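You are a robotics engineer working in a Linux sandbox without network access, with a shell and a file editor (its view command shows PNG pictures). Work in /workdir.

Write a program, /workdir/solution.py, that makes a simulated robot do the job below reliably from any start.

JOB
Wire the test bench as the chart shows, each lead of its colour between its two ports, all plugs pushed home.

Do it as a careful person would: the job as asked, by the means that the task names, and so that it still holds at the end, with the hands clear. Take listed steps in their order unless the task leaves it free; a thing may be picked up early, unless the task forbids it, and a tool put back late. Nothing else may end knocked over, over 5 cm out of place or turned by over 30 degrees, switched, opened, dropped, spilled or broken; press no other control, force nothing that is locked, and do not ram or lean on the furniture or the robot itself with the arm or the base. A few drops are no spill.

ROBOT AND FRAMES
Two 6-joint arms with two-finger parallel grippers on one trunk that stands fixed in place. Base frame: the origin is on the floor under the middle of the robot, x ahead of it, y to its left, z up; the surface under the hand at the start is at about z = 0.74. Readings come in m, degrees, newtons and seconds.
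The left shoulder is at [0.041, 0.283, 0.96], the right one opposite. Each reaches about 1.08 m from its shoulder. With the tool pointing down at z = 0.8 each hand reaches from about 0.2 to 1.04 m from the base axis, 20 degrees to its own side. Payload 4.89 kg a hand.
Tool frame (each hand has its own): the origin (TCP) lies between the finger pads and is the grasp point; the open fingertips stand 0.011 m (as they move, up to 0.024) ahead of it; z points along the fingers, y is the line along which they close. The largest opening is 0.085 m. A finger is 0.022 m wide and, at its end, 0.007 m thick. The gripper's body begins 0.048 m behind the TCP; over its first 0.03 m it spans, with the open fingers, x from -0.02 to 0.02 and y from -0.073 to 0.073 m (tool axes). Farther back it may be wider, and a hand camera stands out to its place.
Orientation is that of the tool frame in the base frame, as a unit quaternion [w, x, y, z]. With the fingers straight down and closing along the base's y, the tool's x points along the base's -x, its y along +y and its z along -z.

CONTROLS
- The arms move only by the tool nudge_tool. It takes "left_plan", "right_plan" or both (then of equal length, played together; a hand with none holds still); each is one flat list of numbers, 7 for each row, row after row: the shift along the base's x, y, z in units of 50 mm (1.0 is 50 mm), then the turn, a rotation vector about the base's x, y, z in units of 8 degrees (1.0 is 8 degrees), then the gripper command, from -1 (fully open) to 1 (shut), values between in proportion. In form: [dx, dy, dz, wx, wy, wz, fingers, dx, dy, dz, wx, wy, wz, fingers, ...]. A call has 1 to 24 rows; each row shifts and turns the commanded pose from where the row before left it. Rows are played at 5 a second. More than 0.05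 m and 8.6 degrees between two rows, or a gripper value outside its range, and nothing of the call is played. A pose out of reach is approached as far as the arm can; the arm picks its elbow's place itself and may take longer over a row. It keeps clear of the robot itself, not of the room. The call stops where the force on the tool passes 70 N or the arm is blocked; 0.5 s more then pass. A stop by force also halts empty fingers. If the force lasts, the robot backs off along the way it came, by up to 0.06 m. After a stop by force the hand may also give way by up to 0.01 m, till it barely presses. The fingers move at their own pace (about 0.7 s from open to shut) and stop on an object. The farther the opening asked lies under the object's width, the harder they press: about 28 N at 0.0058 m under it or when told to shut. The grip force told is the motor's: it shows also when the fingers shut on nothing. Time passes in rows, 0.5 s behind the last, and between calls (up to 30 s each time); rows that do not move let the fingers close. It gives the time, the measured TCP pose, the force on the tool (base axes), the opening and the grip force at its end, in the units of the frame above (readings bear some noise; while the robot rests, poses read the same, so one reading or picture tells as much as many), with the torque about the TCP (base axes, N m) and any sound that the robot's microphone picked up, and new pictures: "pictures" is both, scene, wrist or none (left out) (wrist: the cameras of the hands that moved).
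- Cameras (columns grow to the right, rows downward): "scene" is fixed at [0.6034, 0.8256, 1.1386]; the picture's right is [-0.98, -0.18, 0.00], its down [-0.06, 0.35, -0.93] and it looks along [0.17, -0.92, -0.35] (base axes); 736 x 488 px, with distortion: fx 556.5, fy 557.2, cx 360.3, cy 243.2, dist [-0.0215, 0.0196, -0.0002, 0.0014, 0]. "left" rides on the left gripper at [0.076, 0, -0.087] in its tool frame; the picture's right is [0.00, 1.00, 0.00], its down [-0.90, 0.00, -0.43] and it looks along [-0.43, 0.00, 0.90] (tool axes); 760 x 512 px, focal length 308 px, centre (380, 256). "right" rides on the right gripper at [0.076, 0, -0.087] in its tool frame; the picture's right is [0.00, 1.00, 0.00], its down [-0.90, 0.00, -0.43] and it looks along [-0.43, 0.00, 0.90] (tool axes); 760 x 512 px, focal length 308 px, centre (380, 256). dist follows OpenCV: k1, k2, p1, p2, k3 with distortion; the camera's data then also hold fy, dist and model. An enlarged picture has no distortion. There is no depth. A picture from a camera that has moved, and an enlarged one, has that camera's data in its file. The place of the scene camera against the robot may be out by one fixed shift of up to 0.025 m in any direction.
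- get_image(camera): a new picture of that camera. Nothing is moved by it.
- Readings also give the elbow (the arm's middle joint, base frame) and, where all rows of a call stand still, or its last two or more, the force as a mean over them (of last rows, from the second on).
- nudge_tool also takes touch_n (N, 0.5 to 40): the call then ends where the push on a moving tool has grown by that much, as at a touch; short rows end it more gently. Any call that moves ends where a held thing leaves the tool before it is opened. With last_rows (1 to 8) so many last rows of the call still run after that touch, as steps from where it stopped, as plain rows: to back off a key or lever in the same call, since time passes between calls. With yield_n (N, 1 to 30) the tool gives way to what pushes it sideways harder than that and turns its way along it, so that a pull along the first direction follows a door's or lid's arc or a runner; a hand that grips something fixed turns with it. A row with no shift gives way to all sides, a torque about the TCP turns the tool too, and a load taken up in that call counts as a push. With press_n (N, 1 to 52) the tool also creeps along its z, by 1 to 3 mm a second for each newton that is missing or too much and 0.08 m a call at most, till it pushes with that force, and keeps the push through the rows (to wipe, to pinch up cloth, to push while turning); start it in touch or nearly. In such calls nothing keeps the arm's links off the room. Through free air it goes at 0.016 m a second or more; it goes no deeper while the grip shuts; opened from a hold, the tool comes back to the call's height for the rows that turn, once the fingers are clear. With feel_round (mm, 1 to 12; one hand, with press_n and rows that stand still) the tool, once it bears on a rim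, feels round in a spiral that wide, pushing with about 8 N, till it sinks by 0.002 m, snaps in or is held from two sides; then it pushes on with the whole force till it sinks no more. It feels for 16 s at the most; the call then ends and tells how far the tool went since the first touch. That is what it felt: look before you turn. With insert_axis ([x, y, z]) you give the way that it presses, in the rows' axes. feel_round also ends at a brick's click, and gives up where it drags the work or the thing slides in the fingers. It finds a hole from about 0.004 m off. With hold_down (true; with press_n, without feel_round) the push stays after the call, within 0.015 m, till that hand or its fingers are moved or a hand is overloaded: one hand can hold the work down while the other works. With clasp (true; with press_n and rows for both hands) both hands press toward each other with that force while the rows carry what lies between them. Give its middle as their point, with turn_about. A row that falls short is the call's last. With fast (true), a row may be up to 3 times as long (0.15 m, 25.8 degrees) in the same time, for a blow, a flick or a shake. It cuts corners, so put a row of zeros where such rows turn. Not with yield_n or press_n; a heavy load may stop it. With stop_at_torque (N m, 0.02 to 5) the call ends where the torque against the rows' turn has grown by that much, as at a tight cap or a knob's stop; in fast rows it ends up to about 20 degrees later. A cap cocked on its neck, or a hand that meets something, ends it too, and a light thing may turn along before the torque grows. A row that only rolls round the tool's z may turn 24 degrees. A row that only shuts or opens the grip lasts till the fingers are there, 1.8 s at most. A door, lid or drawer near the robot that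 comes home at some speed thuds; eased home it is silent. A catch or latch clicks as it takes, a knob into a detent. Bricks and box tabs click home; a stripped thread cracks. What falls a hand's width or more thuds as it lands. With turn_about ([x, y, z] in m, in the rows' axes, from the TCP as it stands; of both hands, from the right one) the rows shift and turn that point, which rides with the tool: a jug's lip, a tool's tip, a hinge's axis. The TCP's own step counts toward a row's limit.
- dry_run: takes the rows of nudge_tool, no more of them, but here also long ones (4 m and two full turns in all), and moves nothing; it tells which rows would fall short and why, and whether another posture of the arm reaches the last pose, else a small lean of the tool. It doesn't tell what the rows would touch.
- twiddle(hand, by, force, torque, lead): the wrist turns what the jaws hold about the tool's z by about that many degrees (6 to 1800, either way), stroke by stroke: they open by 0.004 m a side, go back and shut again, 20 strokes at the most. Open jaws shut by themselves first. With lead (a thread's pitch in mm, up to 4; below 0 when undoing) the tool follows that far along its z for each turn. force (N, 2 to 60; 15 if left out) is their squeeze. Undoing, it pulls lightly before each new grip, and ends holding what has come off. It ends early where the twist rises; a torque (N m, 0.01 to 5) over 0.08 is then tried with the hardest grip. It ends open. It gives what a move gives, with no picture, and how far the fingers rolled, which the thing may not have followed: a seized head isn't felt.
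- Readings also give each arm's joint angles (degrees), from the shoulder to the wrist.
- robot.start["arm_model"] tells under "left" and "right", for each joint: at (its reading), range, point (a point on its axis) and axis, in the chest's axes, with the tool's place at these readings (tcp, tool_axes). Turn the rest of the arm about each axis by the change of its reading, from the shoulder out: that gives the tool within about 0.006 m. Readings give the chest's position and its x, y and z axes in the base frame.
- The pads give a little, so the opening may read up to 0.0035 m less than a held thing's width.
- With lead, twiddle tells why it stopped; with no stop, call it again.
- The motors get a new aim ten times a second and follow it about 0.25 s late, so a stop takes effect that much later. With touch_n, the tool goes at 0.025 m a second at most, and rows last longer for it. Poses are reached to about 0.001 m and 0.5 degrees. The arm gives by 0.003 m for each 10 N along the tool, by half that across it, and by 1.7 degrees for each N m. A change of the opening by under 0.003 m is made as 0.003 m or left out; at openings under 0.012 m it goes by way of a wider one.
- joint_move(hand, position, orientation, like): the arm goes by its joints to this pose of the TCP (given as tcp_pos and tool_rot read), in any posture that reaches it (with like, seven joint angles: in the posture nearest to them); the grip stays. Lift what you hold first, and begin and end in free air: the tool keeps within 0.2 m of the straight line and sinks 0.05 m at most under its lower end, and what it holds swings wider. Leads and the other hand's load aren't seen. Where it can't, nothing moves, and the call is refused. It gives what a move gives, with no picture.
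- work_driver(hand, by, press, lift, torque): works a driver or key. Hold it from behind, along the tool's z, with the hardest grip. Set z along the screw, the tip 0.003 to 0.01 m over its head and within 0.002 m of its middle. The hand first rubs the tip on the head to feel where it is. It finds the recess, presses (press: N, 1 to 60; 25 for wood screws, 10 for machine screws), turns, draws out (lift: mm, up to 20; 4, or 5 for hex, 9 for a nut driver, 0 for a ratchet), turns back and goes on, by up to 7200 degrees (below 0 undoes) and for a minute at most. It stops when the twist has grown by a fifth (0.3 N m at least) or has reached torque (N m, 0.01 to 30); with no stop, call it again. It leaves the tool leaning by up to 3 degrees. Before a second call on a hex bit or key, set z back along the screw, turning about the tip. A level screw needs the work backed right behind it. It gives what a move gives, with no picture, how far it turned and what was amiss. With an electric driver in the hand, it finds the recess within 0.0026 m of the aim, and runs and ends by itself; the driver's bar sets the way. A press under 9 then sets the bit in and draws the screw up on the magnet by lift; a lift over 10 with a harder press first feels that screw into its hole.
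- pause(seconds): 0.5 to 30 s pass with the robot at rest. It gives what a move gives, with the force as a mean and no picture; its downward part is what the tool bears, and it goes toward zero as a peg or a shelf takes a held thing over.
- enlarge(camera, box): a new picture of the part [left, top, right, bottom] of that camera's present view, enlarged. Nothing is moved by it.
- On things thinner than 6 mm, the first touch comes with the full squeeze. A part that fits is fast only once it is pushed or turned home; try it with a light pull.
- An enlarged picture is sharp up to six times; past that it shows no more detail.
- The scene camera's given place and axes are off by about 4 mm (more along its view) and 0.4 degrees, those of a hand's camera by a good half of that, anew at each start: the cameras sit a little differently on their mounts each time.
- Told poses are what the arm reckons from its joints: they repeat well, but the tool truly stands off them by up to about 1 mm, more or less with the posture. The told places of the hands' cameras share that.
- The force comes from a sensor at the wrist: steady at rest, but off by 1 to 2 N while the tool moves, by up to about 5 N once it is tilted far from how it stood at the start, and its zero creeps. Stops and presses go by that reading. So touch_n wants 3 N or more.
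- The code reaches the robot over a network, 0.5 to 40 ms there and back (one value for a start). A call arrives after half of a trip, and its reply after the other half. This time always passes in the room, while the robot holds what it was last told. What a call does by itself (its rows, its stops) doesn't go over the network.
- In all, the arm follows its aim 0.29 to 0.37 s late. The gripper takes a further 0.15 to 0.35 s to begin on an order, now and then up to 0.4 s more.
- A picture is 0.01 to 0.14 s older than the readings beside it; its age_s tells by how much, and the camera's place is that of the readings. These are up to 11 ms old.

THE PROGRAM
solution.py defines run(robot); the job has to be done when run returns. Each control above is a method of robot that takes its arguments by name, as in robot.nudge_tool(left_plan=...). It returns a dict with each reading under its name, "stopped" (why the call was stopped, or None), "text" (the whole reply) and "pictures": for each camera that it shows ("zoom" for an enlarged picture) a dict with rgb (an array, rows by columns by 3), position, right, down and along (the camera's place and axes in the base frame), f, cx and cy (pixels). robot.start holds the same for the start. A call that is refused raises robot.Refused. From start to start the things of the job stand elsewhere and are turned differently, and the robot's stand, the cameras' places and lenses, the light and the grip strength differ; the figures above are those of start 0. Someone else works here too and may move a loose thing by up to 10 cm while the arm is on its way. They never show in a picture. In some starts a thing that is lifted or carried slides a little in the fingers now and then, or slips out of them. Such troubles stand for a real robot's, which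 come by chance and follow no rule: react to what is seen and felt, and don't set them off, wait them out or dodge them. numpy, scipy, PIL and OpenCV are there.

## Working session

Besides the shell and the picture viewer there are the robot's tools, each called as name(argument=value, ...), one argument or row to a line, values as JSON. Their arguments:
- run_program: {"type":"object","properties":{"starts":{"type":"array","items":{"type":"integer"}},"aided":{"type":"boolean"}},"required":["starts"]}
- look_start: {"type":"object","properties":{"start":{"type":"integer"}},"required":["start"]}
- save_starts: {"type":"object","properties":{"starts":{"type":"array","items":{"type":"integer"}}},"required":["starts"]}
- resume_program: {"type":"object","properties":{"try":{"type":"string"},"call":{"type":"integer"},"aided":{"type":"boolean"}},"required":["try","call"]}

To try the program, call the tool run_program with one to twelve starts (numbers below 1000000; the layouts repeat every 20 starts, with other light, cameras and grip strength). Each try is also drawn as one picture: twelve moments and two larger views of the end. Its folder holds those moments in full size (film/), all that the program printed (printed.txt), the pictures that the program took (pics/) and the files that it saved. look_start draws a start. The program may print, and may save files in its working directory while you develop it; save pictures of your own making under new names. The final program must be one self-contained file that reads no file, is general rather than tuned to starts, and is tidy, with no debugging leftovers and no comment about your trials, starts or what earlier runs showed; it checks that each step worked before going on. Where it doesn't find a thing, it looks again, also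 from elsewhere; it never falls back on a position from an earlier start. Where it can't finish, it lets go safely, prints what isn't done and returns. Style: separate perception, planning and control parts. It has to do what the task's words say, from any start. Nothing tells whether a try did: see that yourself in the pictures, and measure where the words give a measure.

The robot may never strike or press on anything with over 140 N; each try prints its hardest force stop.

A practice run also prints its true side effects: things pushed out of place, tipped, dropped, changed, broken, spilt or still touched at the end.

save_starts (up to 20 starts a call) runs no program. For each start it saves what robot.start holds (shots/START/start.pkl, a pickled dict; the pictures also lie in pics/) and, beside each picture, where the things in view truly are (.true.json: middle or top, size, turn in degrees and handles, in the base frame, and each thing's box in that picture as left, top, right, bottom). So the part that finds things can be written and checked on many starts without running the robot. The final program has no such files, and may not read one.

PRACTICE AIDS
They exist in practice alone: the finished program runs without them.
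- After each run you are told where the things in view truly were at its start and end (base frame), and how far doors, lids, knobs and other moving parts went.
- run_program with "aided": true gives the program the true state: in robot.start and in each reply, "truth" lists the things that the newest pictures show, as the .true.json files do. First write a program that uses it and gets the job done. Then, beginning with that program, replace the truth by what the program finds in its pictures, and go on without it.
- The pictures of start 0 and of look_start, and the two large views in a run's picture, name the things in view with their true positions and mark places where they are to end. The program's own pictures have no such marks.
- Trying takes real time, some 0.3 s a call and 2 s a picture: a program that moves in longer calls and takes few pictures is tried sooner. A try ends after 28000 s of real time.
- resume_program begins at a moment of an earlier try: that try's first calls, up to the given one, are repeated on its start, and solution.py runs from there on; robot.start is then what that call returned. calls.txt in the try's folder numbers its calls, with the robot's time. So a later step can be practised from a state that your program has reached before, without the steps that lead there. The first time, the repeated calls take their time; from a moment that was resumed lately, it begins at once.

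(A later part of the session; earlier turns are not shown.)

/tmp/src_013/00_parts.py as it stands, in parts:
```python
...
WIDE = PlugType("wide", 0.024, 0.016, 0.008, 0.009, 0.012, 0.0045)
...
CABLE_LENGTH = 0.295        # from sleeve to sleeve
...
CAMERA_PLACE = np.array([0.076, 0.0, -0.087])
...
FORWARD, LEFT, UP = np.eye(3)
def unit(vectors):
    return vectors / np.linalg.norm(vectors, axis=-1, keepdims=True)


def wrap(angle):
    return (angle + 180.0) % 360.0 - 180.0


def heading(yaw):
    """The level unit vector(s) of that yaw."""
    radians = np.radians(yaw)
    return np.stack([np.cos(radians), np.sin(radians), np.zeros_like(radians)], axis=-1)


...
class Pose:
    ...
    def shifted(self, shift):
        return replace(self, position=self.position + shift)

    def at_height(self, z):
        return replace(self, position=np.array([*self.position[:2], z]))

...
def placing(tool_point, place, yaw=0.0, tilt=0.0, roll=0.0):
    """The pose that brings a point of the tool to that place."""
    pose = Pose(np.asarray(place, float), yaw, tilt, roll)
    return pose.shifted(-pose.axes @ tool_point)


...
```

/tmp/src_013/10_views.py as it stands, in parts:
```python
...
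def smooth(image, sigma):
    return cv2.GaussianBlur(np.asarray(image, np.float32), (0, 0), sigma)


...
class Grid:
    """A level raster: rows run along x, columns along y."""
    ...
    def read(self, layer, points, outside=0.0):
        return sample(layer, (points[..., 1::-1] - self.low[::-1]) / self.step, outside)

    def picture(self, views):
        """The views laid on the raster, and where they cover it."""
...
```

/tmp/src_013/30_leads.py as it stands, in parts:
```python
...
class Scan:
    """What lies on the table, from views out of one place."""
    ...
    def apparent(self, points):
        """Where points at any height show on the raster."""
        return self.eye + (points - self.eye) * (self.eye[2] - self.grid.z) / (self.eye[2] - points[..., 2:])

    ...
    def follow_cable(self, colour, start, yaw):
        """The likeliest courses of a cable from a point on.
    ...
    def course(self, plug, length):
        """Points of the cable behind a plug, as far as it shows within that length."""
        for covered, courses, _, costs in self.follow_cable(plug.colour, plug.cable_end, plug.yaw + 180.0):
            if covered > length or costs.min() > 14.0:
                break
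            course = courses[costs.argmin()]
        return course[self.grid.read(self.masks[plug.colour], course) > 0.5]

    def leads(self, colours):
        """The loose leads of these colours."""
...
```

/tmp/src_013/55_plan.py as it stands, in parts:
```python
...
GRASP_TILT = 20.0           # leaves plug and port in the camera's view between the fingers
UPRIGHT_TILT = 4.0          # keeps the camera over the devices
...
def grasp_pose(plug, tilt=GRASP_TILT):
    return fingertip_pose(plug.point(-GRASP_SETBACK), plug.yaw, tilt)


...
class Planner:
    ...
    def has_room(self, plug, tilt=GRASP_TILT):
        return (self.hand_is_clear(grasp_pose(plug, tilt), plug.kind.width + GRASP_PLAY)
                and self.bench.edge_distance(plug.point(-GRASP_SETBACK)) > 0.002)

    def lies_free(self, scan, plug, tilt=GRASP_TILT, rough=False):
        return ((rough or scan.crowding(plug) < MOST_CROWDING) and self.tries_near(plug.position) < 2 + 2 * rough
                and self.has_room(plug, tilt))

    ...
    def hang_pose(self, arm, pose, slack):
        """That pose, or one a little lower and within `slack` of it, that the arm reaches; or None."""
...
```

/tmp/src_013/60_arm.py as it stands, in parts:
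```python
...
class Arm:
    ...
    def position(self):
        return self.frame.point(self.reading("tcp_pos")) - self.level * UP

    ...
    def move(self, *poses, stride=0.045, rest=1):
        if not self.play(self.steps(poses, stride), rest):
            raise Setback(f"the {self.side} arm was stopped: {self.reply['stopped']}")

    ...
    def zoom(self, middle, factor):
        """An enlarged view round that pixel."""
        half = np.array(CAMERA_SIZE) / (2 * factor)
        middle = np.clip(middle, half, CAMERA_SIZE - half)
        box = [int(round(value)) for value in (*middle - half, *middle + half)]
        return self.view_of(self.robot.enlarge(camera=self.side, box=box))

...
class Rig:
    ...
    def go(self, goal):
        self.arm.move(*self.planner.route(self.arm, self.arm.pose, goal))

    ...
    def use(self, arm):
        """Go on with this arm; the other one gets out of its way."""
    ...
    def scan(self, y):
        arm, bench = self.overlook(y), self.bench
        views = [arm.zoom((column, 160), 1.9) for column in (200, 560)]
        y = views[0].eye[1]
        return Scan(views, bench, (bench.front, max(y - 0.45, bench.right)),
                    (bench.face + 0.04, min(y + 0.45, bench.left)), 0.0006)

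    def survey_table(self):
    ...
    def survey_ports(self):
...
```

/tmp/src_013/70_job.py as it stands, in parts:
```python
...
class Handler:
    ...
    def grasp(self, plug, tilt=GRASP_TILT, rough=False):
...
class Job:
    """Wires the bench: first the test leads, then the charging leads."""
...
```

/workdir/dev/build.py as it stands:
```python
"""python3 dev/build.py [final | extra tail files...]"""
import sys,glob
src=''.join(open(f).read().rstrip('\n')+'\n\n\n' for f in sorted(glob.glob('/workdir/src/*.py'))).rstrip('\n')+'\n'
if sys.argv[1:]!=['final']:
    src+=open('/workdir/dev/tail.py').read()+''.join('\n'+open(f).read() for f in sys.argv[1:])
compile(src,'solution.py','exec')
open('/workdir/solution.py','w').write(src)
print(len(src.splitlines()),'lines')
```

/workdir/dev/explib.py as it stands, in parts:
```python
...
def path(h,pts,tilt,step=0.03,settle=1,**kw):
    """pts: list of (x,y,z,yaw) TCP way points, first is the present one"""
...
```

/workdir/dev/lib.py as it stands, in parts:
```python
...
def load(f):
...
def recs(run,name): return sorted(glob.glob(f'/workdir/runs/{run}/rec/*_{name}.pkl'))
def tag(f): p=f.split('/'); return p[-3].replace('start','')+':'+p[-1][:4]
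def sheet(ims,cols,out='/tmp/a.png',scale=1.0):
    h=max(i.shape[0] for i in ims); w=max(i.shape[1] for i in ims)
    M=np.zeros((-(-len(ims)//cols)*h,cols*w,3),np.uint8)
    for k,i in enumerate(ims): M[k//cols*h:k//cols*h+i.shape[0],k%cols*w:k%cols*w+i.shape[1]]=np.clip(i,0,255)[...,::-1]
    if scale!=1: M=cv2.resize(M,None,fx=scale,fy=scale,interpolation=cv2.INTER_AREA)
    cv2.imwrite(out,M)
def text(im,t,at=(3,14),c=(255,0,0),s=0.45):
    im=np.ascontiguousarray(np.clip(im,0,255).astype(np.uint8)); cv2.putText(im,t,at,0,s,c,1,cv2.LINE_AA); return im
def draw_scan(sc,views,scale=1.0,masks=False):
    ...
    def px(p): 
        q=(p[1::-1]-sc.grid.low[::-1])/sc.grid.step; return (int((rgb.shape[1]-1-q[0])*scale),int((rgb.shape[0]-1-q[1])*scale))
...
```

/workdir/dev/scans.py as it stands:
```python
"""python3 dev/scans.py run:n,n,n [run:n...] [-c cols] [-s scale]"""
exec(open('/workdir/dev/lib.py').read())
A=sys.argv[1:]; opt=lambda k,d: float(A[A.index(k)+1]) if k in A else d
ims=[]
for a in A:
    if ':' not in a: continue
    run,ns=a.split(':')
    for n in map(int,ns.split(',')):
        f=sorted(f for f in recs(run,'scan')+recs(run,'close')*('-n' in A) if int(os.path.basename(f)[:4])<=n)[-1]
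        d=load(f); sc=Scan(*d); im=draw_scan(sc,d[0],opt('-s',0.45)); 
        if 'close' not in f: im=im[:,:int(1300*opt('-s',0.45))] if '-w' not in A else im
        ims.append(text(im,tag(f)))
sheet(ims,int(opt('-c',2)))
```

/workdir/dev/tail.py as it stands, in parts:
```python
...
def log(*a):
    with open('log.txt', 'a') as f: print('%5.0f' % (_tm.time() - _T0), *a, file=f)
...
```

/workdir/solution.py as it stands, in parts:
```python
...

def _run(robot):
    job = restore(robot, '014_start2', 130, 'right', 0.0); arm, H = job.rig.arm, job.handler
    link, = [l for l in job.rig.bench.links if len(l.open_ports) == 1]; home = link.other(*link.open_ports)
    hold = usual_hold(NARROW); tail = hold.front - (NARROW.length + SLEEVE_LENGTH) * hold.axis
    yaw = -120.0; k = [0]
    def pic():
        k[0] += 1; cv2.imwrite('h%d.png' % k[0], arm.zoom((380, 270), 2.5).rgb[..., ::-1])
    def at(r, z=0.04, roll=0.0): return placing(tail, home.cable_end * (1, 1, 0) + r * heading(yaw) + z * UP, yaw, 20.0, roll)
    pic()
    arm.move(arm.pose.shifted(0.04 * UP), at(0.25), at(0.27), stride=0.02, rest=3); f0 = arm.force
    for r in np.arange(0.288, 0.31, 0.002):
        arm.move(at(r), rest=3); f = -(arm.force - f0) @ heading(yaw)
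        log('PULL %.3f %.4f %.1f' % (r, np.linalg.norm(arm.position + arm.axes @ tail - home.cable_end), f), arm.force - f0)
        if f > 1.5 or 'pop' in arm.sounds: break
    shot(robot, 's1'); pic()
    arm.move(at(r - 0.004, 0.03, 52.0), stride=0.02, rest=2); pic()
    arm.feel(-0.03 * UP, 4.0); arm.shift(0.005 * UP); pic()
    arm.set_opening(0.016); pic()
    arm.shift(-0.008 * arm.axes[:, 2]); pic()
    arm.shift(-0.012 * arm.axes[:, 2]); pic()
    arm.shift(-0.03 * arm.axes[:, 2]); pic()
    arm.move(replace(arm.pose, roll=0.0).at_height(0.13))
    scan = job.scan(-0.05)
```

View /tmp/a.png

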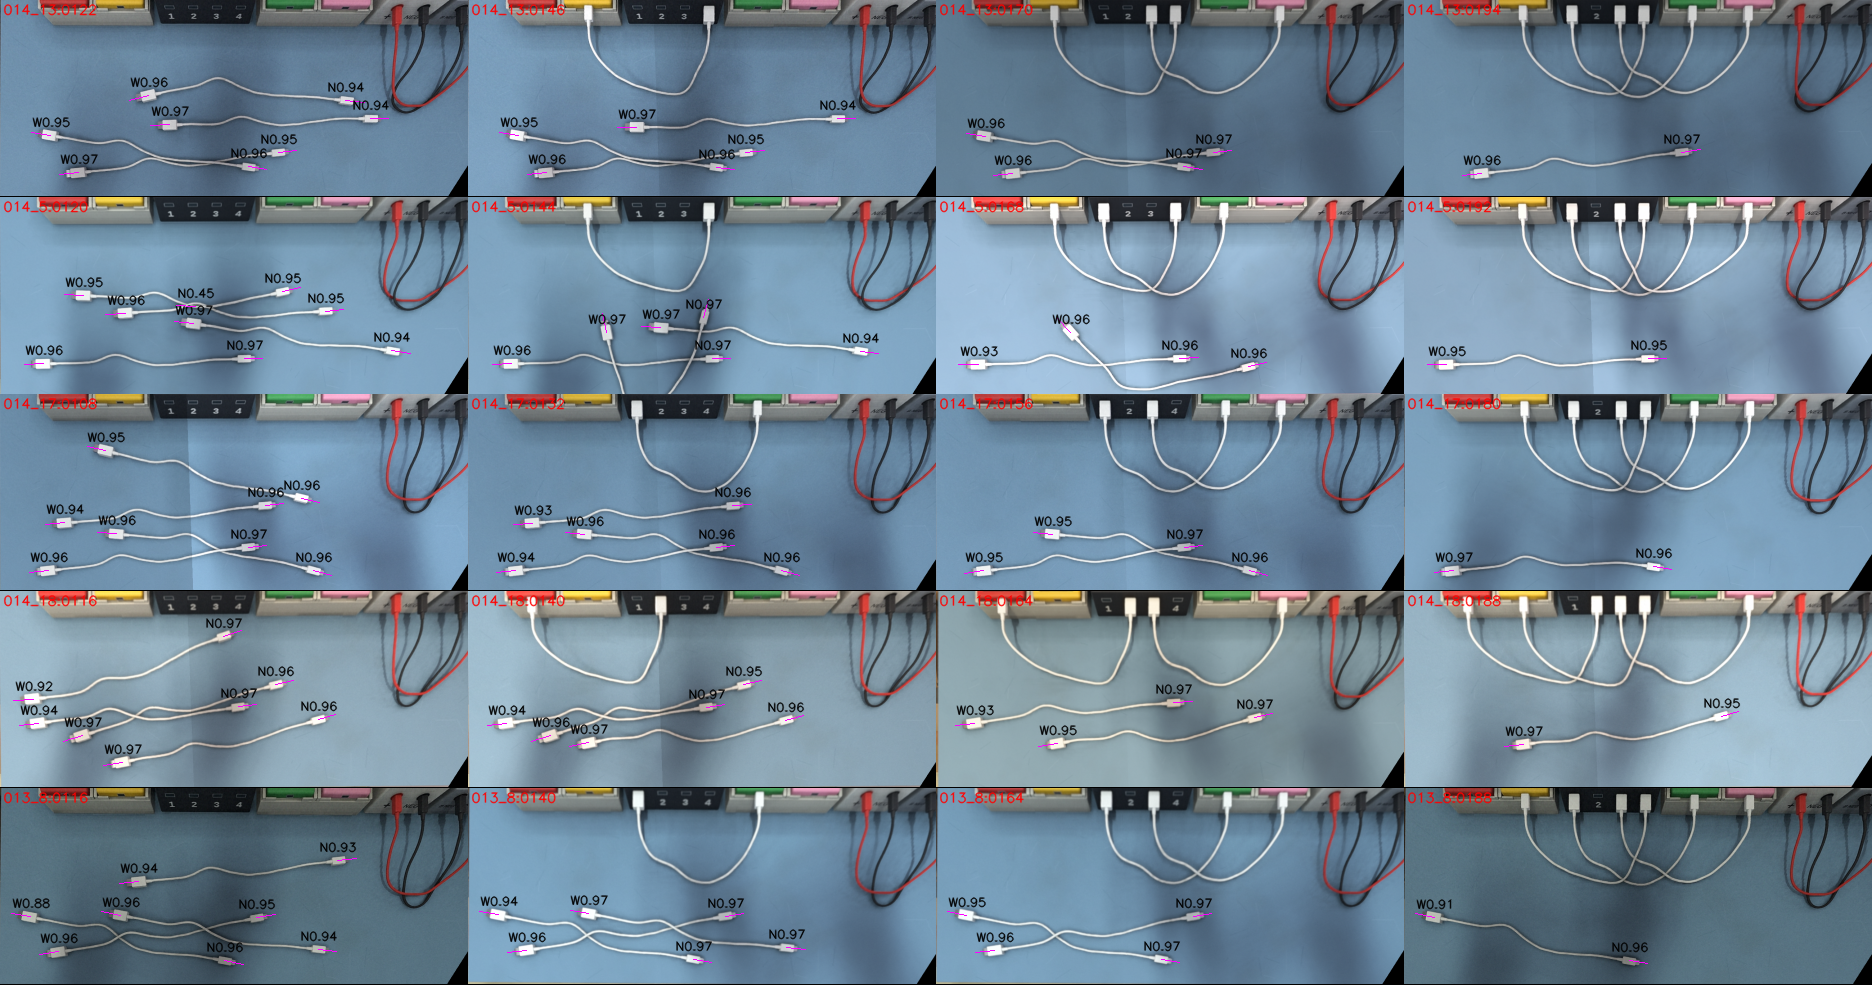

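```bash
cd /workdir; cat > /tmp/t.py <<'E'
exec(open('/workdir/dev/lib.py').read())
R={}
for r in sorted(glob.glob('/workdir/runs/0*_start*')):
    s=int(r.split('start')[1])
    if int(os.path.basename(r)[:3]) in range(9,15) and recs(os.path.basename(r),'scan'): R[s%20]=os.path.basename(r)
def first_white(run):
    for f in recs(run,'scan'):
        d=load(f)
        if d[0][0].eye[1]>-0.02 and d[-1]>0.0004: return f,d
def full_course(sc,lead):
    a=lead.plugs[0]; best=(1e9,None)
    if len(lead.plugs)<2: return sc.course(a,0.28)
    b=lead.plugs[1]
    for length,courses,yaws,costs in sc.follow_cable(a.colour,a.cable_end,a.yaw+180):
        m=costs+((np.linalg.norm(courses[:,-1]-sc.apparent(b.cable_end),axis=1)/0.004)**2+(wrap(yaws-b.yaw)/20)**2+((length-CABLE_LENGTH)/0.015)**2)
        if m.min()<best[0]: best=(m.min(),courses[m.argmin()])
    return best[1]
def dips(sc,dark,course):
    c=ndimage.gaussian_filter1d(ndimage.zoom(course,(8,1),order=1),4,axis=0,mode='nearest')[4:-4]
    n=np.cross(UP,unit(np.gradient(c,axis=0)))
    band=sc.grid.read(dark,c[:,None]+np.linspace(-0.0021,0.0021,15)[:,None]*n[:,None])
    out=[]
    for k in range(0,len(c)-32,8):
        w=band[k]
        for row in band[k+1:k+32]: w=np.maximum(row,ndimage.minimum_filter1d(w,3))
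        out.append((w.min(),c[k+16]))
    return out
ims=[]
for s in map(int,sys.argv[1].split(',')):
    if s not in R: print('none',s); continue
    f,d=first_white(R[s]); sc=Scan(*d); rgb,_=sc.grid.picture(d[0])
    L=np.log(smooth(rgb[...,0],0.6)+4); dark=(ndimage.grey_closing(ndimage.maximum_filter(L,5),11)-L).astype(np.float32)
    im=draw_scan(sc,d[0],0.8); px=draw_scan.px; res=[]
    for lead in sc.leads(['white']):
        o=dips(sc,dark,full_course(sc,lead)); v,p=max(o,key=lambda t:t[0]); res.append(round(float(v),2))
        cv2.putText(im,'%.2f'%v,tuple(np.array(px(lead.plugs[0].position))+(-15,22)),0,0.5,(255,0,0),1,cv2.LINE_AA)
        if v>0.05: cv2.circle(im,px(p),14,(255,0,0),1)
    print(s,res); x0=max(px(np.array([0.7,0.43,0]))[0],0); ims.append(text(im[70:,x0:x0+760],tag(f)))
sheet(ims,3)
E
python3 /tmp/t.py 0,1,2,3,5,8,9,11,13,14,17,18
```

```text
0 [0.14, 0.03, 0.15, 0.02]
1 [0.05, 0.05, 0.05, 0.44]
2 [0.23, 0.23, 0.18, 0.05]
3 [0.05, 0.04, 0.09, 0.05, 0.05]
5 [0.26, 0.02, 0.24, 0.01]
8 [0.05, 0.04, 0.05, 0.31]
9 [0.1, 0.12, 0.13, 0.09]
11 [0.26, 0.04, 0.06, 0.02]
13 [0.21, 0.05, 0.13, 0.05]
14 [0.36, 0.56, 0.07, 0.05]
17 [0.06, 0.06]
18 [0.02, 0.14, 0.02, 0.14]
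```

View /tmp/a.png

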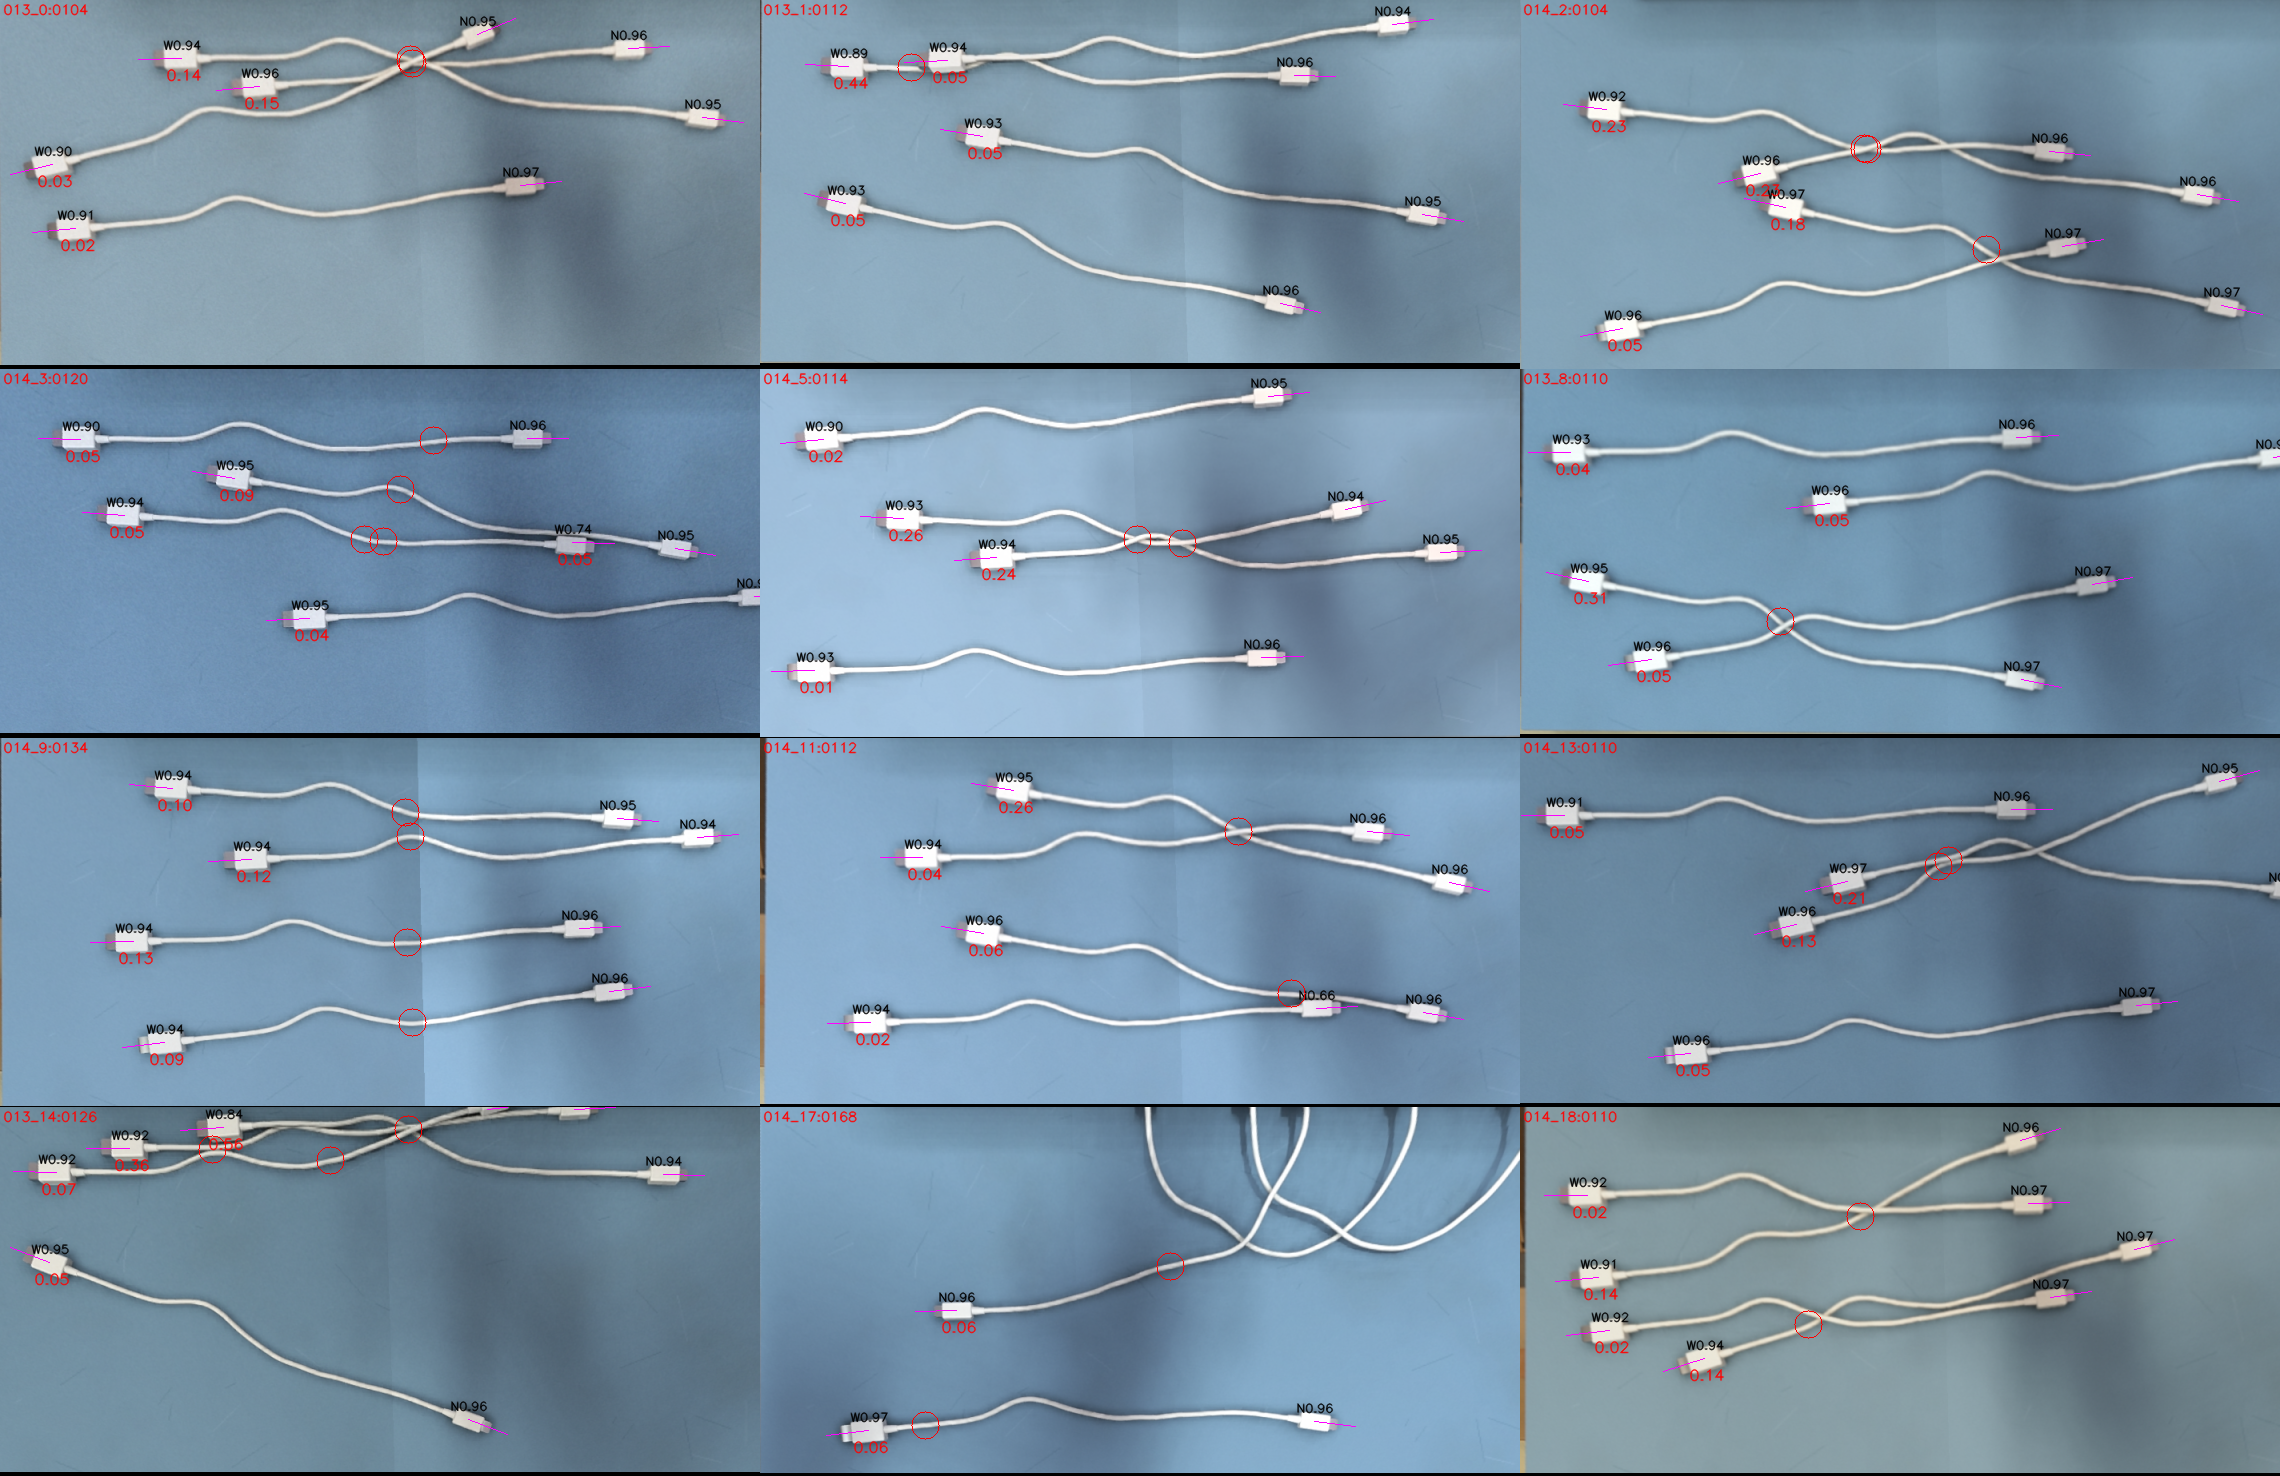

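```bash
cd /workdir
cp /tmp/t.py /tmp/dip.py; python3 - <<'E'
s=open('/tmp/dip.py').read()
body=s[s.index('def full_course'):s.index('ims=[]')]
open('/tmp/e2.py','w').write(body+'''
def _run(robot):
    job=Job(robot); rig=job.rig; rig.survey_table(); rig.survey_ports(); P=job.planner
    y=np.mean([p.position[1] for p in rig.bench.ports if p.kind is WIDE])
    sc=job.scan(y); views=_LAST[0]; rgb,_=sc.grid.picture(views)
    L=np.log(smooth(rgb[...,0],0.6)+4); dark=(ndimage.grey_closing(ndimage.maximum_filter(L,5),11)-L).astype(np.float32)
    opts=[(max(v for v,_ in dips(sc,dark,full_course(sc,l)))+0.01*l.plugs[0].position[0],l.plugs[0]) for l in sc.leads(['white']) if l.plugs[0].kind is WIDE and P.lies_free(sc,l.plugs[0],UPRIGHT_TILT)]
    v,plug=max(opts,key=lambda o:o[0]); log('PICK',v,plug.position)
    tilt=GRASP_TILT if P.has_room(plug) else UPRIGHT_TILT
    arm=rig.use(rig.arms[0]); job.handler.grasp(plug,tilt); s=grasp_pose(plug,tilt); h=heading(plug.yaw)
    top=P.hang_pose(arm,s.shifted(0.08*h).at_height(0.40),0.2)
    arm.move(s.shifted(0.03*UP),s.shifted(0.17*h+0.16*UP),top,stride=0.03,rest=3)
    arm.move(replace(top,position=np.array([0.45,0.45,0.42])))
    arm=rig.arm=rig.arms[1]; rig.go(placing(CAMERA_PLACE,[rig.bench.front+0.02,y-0.1,0.40],0.0,6.0))
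    views=[arm.zoom((c,160),1.9) for c in (200,560)]; b=rig.bench
    Scan(views,b,(b.front,max(y-0.45,b.right)),(b.face+0.04,min(y+0.45,b.left)),0.0006)
_LAST=[None]; _si=Scan.__init__
def _si2(self,*a): _LAST[0]=a[0]; _si(self,*a)
Scan.__init__=_si2
''')
E
python3 dev/build.py /tmp/e2.py
```

```text
2093 lines
```

run_program(
  starts=[2,5,13,11,0,14],
)

```text
start 2: the program ran to its end; ended at 71 s after 41 calls; force stops 0; side effects: tb usb2 lead a is still touched; picture: runs/017_start2/film.png
truly, at the start (base frame, m): white charging lead middle [0.68, 0.163, 0.743]; wide plug middle [0.651, 0.327, 0.744], turned 10.0 degrees; narrow plug middle [0.709, 0.001, 0.744], turned -170.0 degrees; white charging lead middle [0.702, 0.043, 0.742]; wide plug middle [0.74, 0.205, 0.744], turned -13.0 degrees; narrow plug middle [0.664, -0.117, 0.743], turned 167.0 degrees; white charging lead middle [0.796, 0.174, 0.743]; wide plug middle [0.814, 0.34, 0.744], turned -6.0 degrees; narrow plug middle [0.78, 0.01, 0.744], turned 174.0 degrees; white charging lead middle [0.772, 0.062, 0.743]; wide plug middle [0.766, 0.225, 0.745], turned 13.0 degrees; narrow plug middle [0.747, -0.1, 0.743], turned 170.0 degrees; red test lead middle [0.672, -0.361, 0.743]; red test plug middle [0.68, -0.193, 0.744], turned -3.0 degrees; red test plug middle [0.665, -0.528, 0.744], turned 177.0 degrees; black test lead middle [0.72, -0.329, 0.743]
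truly, at the end (base frame, m): white charging lead middle [0.68, 0.163, 0.743]; wide plug middle [0.651, 0.327, 0.744], turned 10.0 degrees; narrow plug middle [0.709, 0.001, 0.744], turned -170.0 degrees; white charging lead middle [0.702, 0.043, 0.742]; wide plug middle [0.74, 0.205, 0.744], turned -13.0 degrees; narrow plug middle [0.664, -0.117, 0.743], turned 167.0 degrees; white charging lead middle [0.443, 0.393, 1.009]; wide plug middle [0.454, 0.455, 1.137], turned -7.0 degrees; narrow plug middle [0.435, 0.383, 0.845], turned 172.0 degrees; white charging lead middle [0.805, 0.337, 0.735]; wide plug middle [0.811, 0.441, 0.649], turned 16.0 degrees; narrow plug middle [0.794, 0.18, 0.743], turned 176.0 degrees; red test lead middle [0.672, -0.361, 0.743]; red test plug middle [0.68, -0.193, 0.744], turned -3.0 degrees; red test plug middle [0.665, -0.528, 0.744], turned 177.0 degrees; black test lead middle [0.72, -0.329, 0.743]
-1 setbacks; []

start 5: the program ran to its end; ended at 70 s after 41 calls; force stops 0; side effects: tb usb1 lead a is still touched; picture: runs/017_start5/film.png
truly, at the start (base frame, m): white charging lead middle [0.672, 0.216, 0.742]; wide plug middle [0.668, 0.383, 0.744], turned 1.0 degrees; narrow plug middle [0.676, 0.051, 0.743], turned -179.0 degrees; white charging lead middle [0.753, 0.08, 0.744]; wide plug middle [0.752, 0.247, 0.745], turned 3.0 degrees; narrow plug middle [0.754, -0.084, 0.743], turned -178.0 degrees; white charging lead middle [0.774, 0.15, 0.744]; wide plug middle [0.781, 0.316, 0.744], turned -2.0 degrees; narrow plug middle [0.786, -0.013, 0.744], turned -169.0 degrees; white charging lead middle [0.856, 0.209, 0.742]; wide plug middle [0.841, 0.375, 0.744], turned 5.0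 degrees; narrow plug middle [0.871, 0.045, 0.743], turned -175.0 degrees; red test lead middle [0.667, -0.188, 0.743]; red test plug middle [0.667, -0.021, 0.744], turned 0.0 degrees; red test plug middle [0.671, -0.356, 0.744], turned -179.0 degrees; black test lead middle [0.706, -0.296, 0.743]
truly, at the end (base frame, m): white charging lead middle [0.672, 0.216, 0.742]; wide plug middle [0.668, 0.383, 0.744], turned 1.0 degrees; narrow plug middle [0.676, 0.051, 0.743], turned -179.0 degrees; white charging lead middle [0.458, 0.389, 1.013]; wide plug middle [0.452, 0.456, 1.137], turned 3.0 degrees; narrow plug middle [0.459, 0.375, 0.849], turned -173.0 degrees; white charging lead middle [0.771, 0.151, 0.742]; wide plug middle [0.781, 0.317, 0.744], turned -5.0 degrees; narrow plug middle [0.785, -0.011, 0.743], turned -168.0 degrees; white charging lead middle [0.856, 0.209, 0.742]; wide plug middle [0.841, 0.375, 0.744], turned 5.0 degrees; narrow plug middle [0.871, 0.045, 0.743], turned -175.0 degrees; red test lead middle [0.667, -0.188, 0.743]; red test plug middle [0.667, -0.021, 0.744], turned 0.0 degrees; red test plug middle [0.671, -0.356, 0.744], turned -179.0 degrees; black test lead middle [0.706, -0.296, 0.743]
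-1 setbacks; []

start 13: the program ran to its end; ended at 72 s after 41 calls; force stops 0; side effects: tb usb3 lead a is still touched; picture: runs/017_start13/film.png
truly, at the start (base frame, m): white charging lead middle [0.673, 0.108, 0.742]; wide plug middle [0.655, 0.274, 0.744], turned 6.0 degrees; narrow plug middle [0.69, -0.056, 0.743], turned -174.0 degrees; white charging lead middle [0.804, 0.038, 0.743]; wide plug middle [0.751, 0.196, 0.744], turned 14.0 degrees; narrow plug middle [0.858, -0.119, 0.743], turned -166.0 degrees; white charging lead middle [0.836, 0.202, 0.742]; wide plug middle [0.832, 0.369, 0.744], turned 1.0 degrees; narrow plug middle [0.838, 0.037, 0.743], turned 180.0 degrees; white charging lead middle [0.794, -0.006, 0.743]; wide plug middle [0.784, 0.158, 0.744], turned 13.0 degrees; narrow plug middle [0.777, -0.169, 0.743], turned 174.0 degrees; red test lead middle [0.714, -0.405, 0.743]; red test plug middle [0.696, -0.239, 0.744], turned 6.0 degrees; red test plug middle [0.732, -0.572, 0.744], turned -174.0 degrees; black test lead middle [0.731, -0.302, 0.743]
truly, at the end (base frame, m): white charging lead middle [0.673, 0.108, 0.742]; wide plug middle [0.655, 0.274, 0.744], turned 6.0 degrees; narrow plug middle [0.69, -0.056, 0.743], turned -174.0 degrees; white charging lead middle [0.8, 0.043, 0.742]; wide plug middle [0.749, 0.202, 0.744], turned 17.0 degrees; narrow plug middle [0.854, -0.113, 0.743], turned -160.0 degrees; white charging lead middle [0.836, 0.202, 0.742]; wide plug middle [0.832, 0.369, 0.744], turned 1.0 degrees; narrow plug middle [0.838, 0.037, 0.743], turned 180.0 degrees; white charging lead middle [0.467, 0.394, 1.01]; wide plug middle [0.448, 0.458, 1.136], turned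 14.0 degrees; narrow plug middle [0.474, 0.382, 0.847], turned -164.0 degrees; red test lead middle [0.714, -0.405, 0.743]; red test plug middle [0.696, -0.239, 0.744], turned 6.0 degrees; black test lead middle [0.731, -0.302, 0.743]; black test plug middle [0.716, -0.135, 0.744], turned 5.0 degrees
-1 setbacks; []

start 11: the program ran to its end; ended at 70 s after 41 calls; force stops 0; side effects: tb usb2 lead a is still touched; picture: runs/017_start11/film.png
truly, at the start (base frame, m): white charging lead middle [0.684, 0.157, 0.742]; wide plug middle [0.677, 0.324, 0.744], turned 2.0 degrees; narrow plug middle [0.69, -0.007, 0.743], turned -178.0 degrees; white charging lead middle [0.716, 0.076, 0.742]; wide plug middle [0.744, 0.24, 0.744], turned -10.0 degrees; narrow plug middle [0.687, -0.087, 0.743], turned 170.0 degrees; white charging lead middle [0.823, 0.055, 0.742]; wide plug middle [0.851, 0.218, 0.744], turned -9.0 degrees; narrow plug middle [0.784, -0.105, 0.743], turned 167.0 degrees; white charging lead middle [0.815, 0.12, 0.744]; wide plug middle [0.801, 0.287, 0.744], turned 1.0 degrees; narrow plug middle [0.822, -0.045, 0.744], turned 175.0 degrees; red test lead middle [0.665, -0.331, 0.743]; red test plug middle [0.645, -0.165, 0.744], turned 7.0 degrees; red test plug middle [0.685, -0.498, 0.744], turned -173.0 degrees; black test lead middle [0.73, -0.359, 0.743]
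truly, at the end (base frame, m): white charging lead middle [0.684, 0.157, 0.742]; wide plug middle [0.677, 0.324, 0.744], turned 2.0 degrees; narrow plug middle [0.69, -0.007, 0.743], turned -178.0 degrees; white charging lead middle [0.716, 0.076, 0.742]; wide plug middle [0.744, 0.24, 0.744], turned -10.0 degrees; narrow plug middle [0.687, -0.087, 0.743], turned 170.0 degrees; white charging lead middle [0.437, 0.398, 1.009]; wide plug middle [0.452, 0.459, 1.137], turned -10.0 degrees; narrow plug middle [0.427, 0.391, 0.845], turned 169.0 degrees; white charging lead middle [0.812, 0.12, 0.742]; wide plug middle [0.801, 0.287, 0.744], turned 1.0 degrees; narrow plug middle [0.821, -0.044, 0.743], turned -180.0 degrees; red test lead middle [0.665, -0.331, 0.743]; red test plug middle [0.645, -0.165, 0.744], turned 7.0 degrees; red test plug middle [0.685, -0.498, 0.744], turned -173.0 degrees; black test lead middle [0.73, -0.359, 0.743]
-1 setbacks; []

start 0: the program ran to its end; ended at 69 s after 41 calls; force stops 0; side effects: tb usb3 lead a is still touched; picture: runs/017_start0/film.png
truly, at the start (base frame, m): white charging lead middle [0.811, 0.204, 0.744]; wide plug middle [0.768, 0.365, 0.744], turned 15.0 degrees; narrow plug middle [0.863, 0.049, 0.745], turned -156.0 degrees; white charging lead middle [0.736, 0.182, 0.742]; wide plug middle [0.72, 0.348, 0.744], turned 5.0 degrees; narrow plug middle [0.751, 0.018, 0.743], turned -175.0 degrees; white charging lead middle [0.822, 0.045, 0.743]; wide plug middle [0.826, 0.21, 0.744], turned 5.0 degrees; narrow plug middle [0.801, -0.118, 0.743], turned 172.0 degrees; white charging lead middle [0.849, 0.101, 0.742]; wide plug middle [0.847, 0.268, 0.744], turned 1.0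 degrees; narrow plug middle [0.853, -0.063, 0.743], turned -178.0 degrees; red test lead middle [0.638, -0.337, 0.743]; red test plug middle [0.639, -0.169, 0.744], turned 0.0 degrees; red test plug middle [0.637, -0.504, 0.744], turned 180.0 degrees; black test lead middle [0.737, -0.381, 0.743]
truly, at the end (base frame, m): white charging lead middle [0.814, 0.205, 0.744]; wide plug middle [0.768, 0.365, 0.744], turned 15.0 degrees; narrow plug middle [0.867, 0.05, 0.744], turned -160.0 degrees; white charging lead middle [0.736, 0.182, 0.742]; wide plug middle [0.72, 0.348, 0.744], turned 5.0 degrees; narrow plug middle [0.751, 0.018, 0.743], turned -175.0 degrees; white charging lead middle [0.821, 0.046, 0.742]; wide plug middle [0.826, 0.212, 0.744], turned 3.0 degrees; narrow plug middle [0.801, -0.118, 0.743], turned 172.0 degrees; white charging lead middle [0.47, 0.386, 1.012]; wide plug middle [0.451, 0.458, 1.137], turned 0.0 degrees; narrow plug middle [0.497, 0.364, 0.851], turned -169.0 degrees; red test lead middle [0.638, -0.337, 0.743]; red test plug middle [0.639, -0.169, 0.744], turned 0.0 degrees; red test plug middle [0.637, -0.504, 0.744], turned 180.0 degrees; black test lead middle [0.737, -0.381, 0.743]
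-1 setbacks; []

start 14: the program ran to its end; ended at 72 s after 41 calls; force stops 0; side effects: tb usb3 lead a is still touched; picture: runs/017_start14/film.png
truly, at the start (base frame, m): white charging lead middle [0.715, 0.237, 0.742]; wide plug middle [0.773, 0.393, 0.744], turned -20.0 degrees; narrow plug middle [0.657, 0.082, 0.743], turned 160.0 degrees; white charging lead middle [0.861, 0.099, 0.743]; wide plug middle [0.875, 0.264, 0.744], turned 4.0 degrees; narrow plug middle [0.841, -0.063, 0.743], turned 179.0 degrees; white charging lead middle [0.874, 0.168, 0.743]; wide plug middle [0.86, 0.335, 0.744], turned 1.0 degrees; narrow plug middle [0.89, 0.004, 0.744], turned -177.0 degrees; white charging lead middle [0.856, 0.224, 0.744]; wide plug middle [0.841, 0.39, 0.744], turned 0.0 degrees; narrow plug middle [0.893, 0.065, 0.746], turned -160.0 degrees; red test lead middle [0.658, -0.187, 0.743]; red test plug middle [0.671, -0.02, 0.744], turned -4.0 degrees; red test plug middle [0.646, -0.354, 0.744], turned 176.0 degrees; black test lead middle [0.734, -0.274, 0.743]
truly, at the end (base frame, m): white charging lead middle [0.715, 0.237, 0.742]; wide plug middle [0.773, 0.393, 0.744], turned -20.0 degrees; narrow plug middle [0.657, 0.082, 0.743], turned 160.0 degrees; white charging lead middle [0.861, 0.101, 0.743]; wide plug middle [0.874, 0.267, 0.744], turned 3.0 degrees; narrow plug middle [0.841, -0.062, 0.743], turned 177.0 degrees; white charging lead middle [0.873, 0.169, 0.743]; wide plug middle [0.859, 0.336, 0.744], turned 2.0 degrees; narrow plug middle [0.89, 0.005, 0.743], turned -177.0 degrees; white charging lead middle [0.443, 0.399, 1.008]; wide plug middle [0.449, 0.46, 1.136], turned -1.0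 degrees; narrow plug middle [0.434, 0.393, 0.844], turned 178.0 degrees; red test lead middle [0.658, -0.187, 0.743]; red test plug middle [0.671, -0.02, 0.744], turned -4.0 degrees; red test plug middle [0.646, -0.354, 0.744], turned 176.0 degrees; black test lead middle [0.734, -0.274, 0.743]
-1 setbacks; []
```

```bash
cd /workdir; grep -h PICK runs/017_*/log.txt; a=""; for s in 2 5 13 11 0 14; do a="$a 017_start$s:$(ls runs/017_start$s/rec | grep _scan | cut -c1-4 | sed 's/^0*//' | paste -sd,)"; done; python3 dev/scans.py $a -c 4 -s 0.36
```

```text
   49 PICK 0.1336851796347302 [0.8496 0.2736 0.004 ]
   50 PICK 0.2304396211309435 [0.8517 0.2172 0.004 ]
   54 PICK 0.2359413672110241 [0.784  0.1578 0.004 ]
   53 PICK 0.09705987967936215 [0.842  0.3885 0.004 ]
   53 PICK 0.1984702710625332 [0.81   0.3473 0.004 ]
   50 PICK 0.27870593228022267 [0.7522 0.2524 0.004 ]
```

View /tmp/a.png

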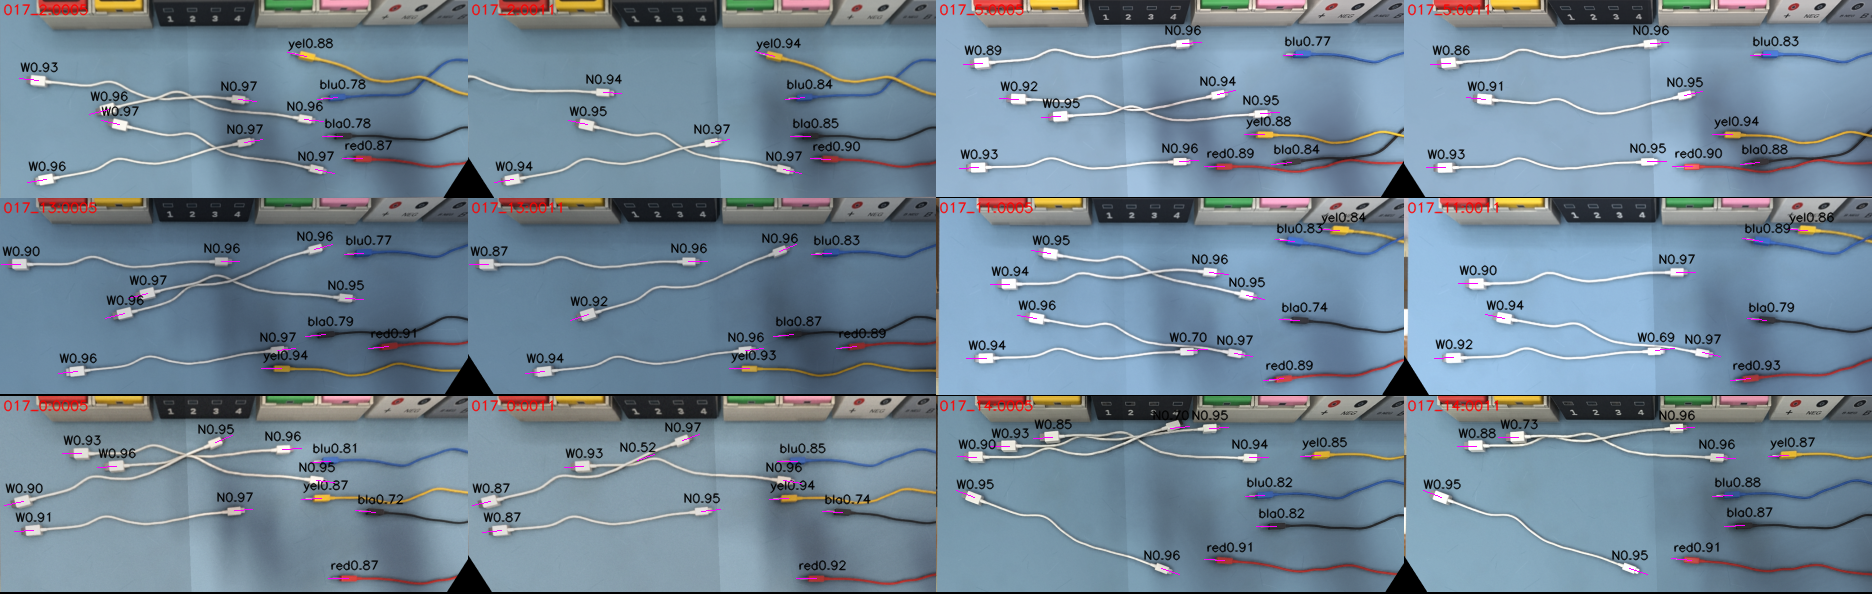

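```bash
cd /workdir; cat > /tmp/t.py <<'E'
exec(open('/workdir/dev/lib.py').read())
ims=[]
for run,c in [('017_start2',(0.785,0.14)),('017_start5',(0.765,0.135)),('017_start13',(0.80,0.075)),('017_start0',(0.845,0.105)),('017_start11',(0.828,0.045)),('014_start18',(0.76,0.16)),('017_start14',(0.878,0.2))]:
    for f in recs(run,'scan'):
        d=load(f)
        if d[0][0].eye[1]>0: break
    c=np.array(c); g=Grid(c-(0.021,0.07),c+(0.021,0.07),0.0006,z=0.003); rgb,_=g.picture(d[0])
    row=[rgb]
    for ch,sg in ((0,0.5),(2,0.5)):
        L=np.log(smooth(rgb[...,ch],sg)+4); dark=ndimage.grey_closing(L,7)-L
        m=(np.log(rgb[...,0]+4)-np.log(rgb[...,2]+4))>-0.2
        row.append(np.where(m[...,None],(255-dark*1500)[...,None]*np.ones(3),(0,60,120)))
    ims+=[text(cv2.resize(np.clip(r[::-1,::-1],0,255).astype(np.uint8),None,fx=2.7,fy=2.7,interpolation=cv2.INTER_CUBIC),tag(f)) for r in row]
sheet(ims,3)
E
python3 /tmp/t.py
```

```text
(no output)
```

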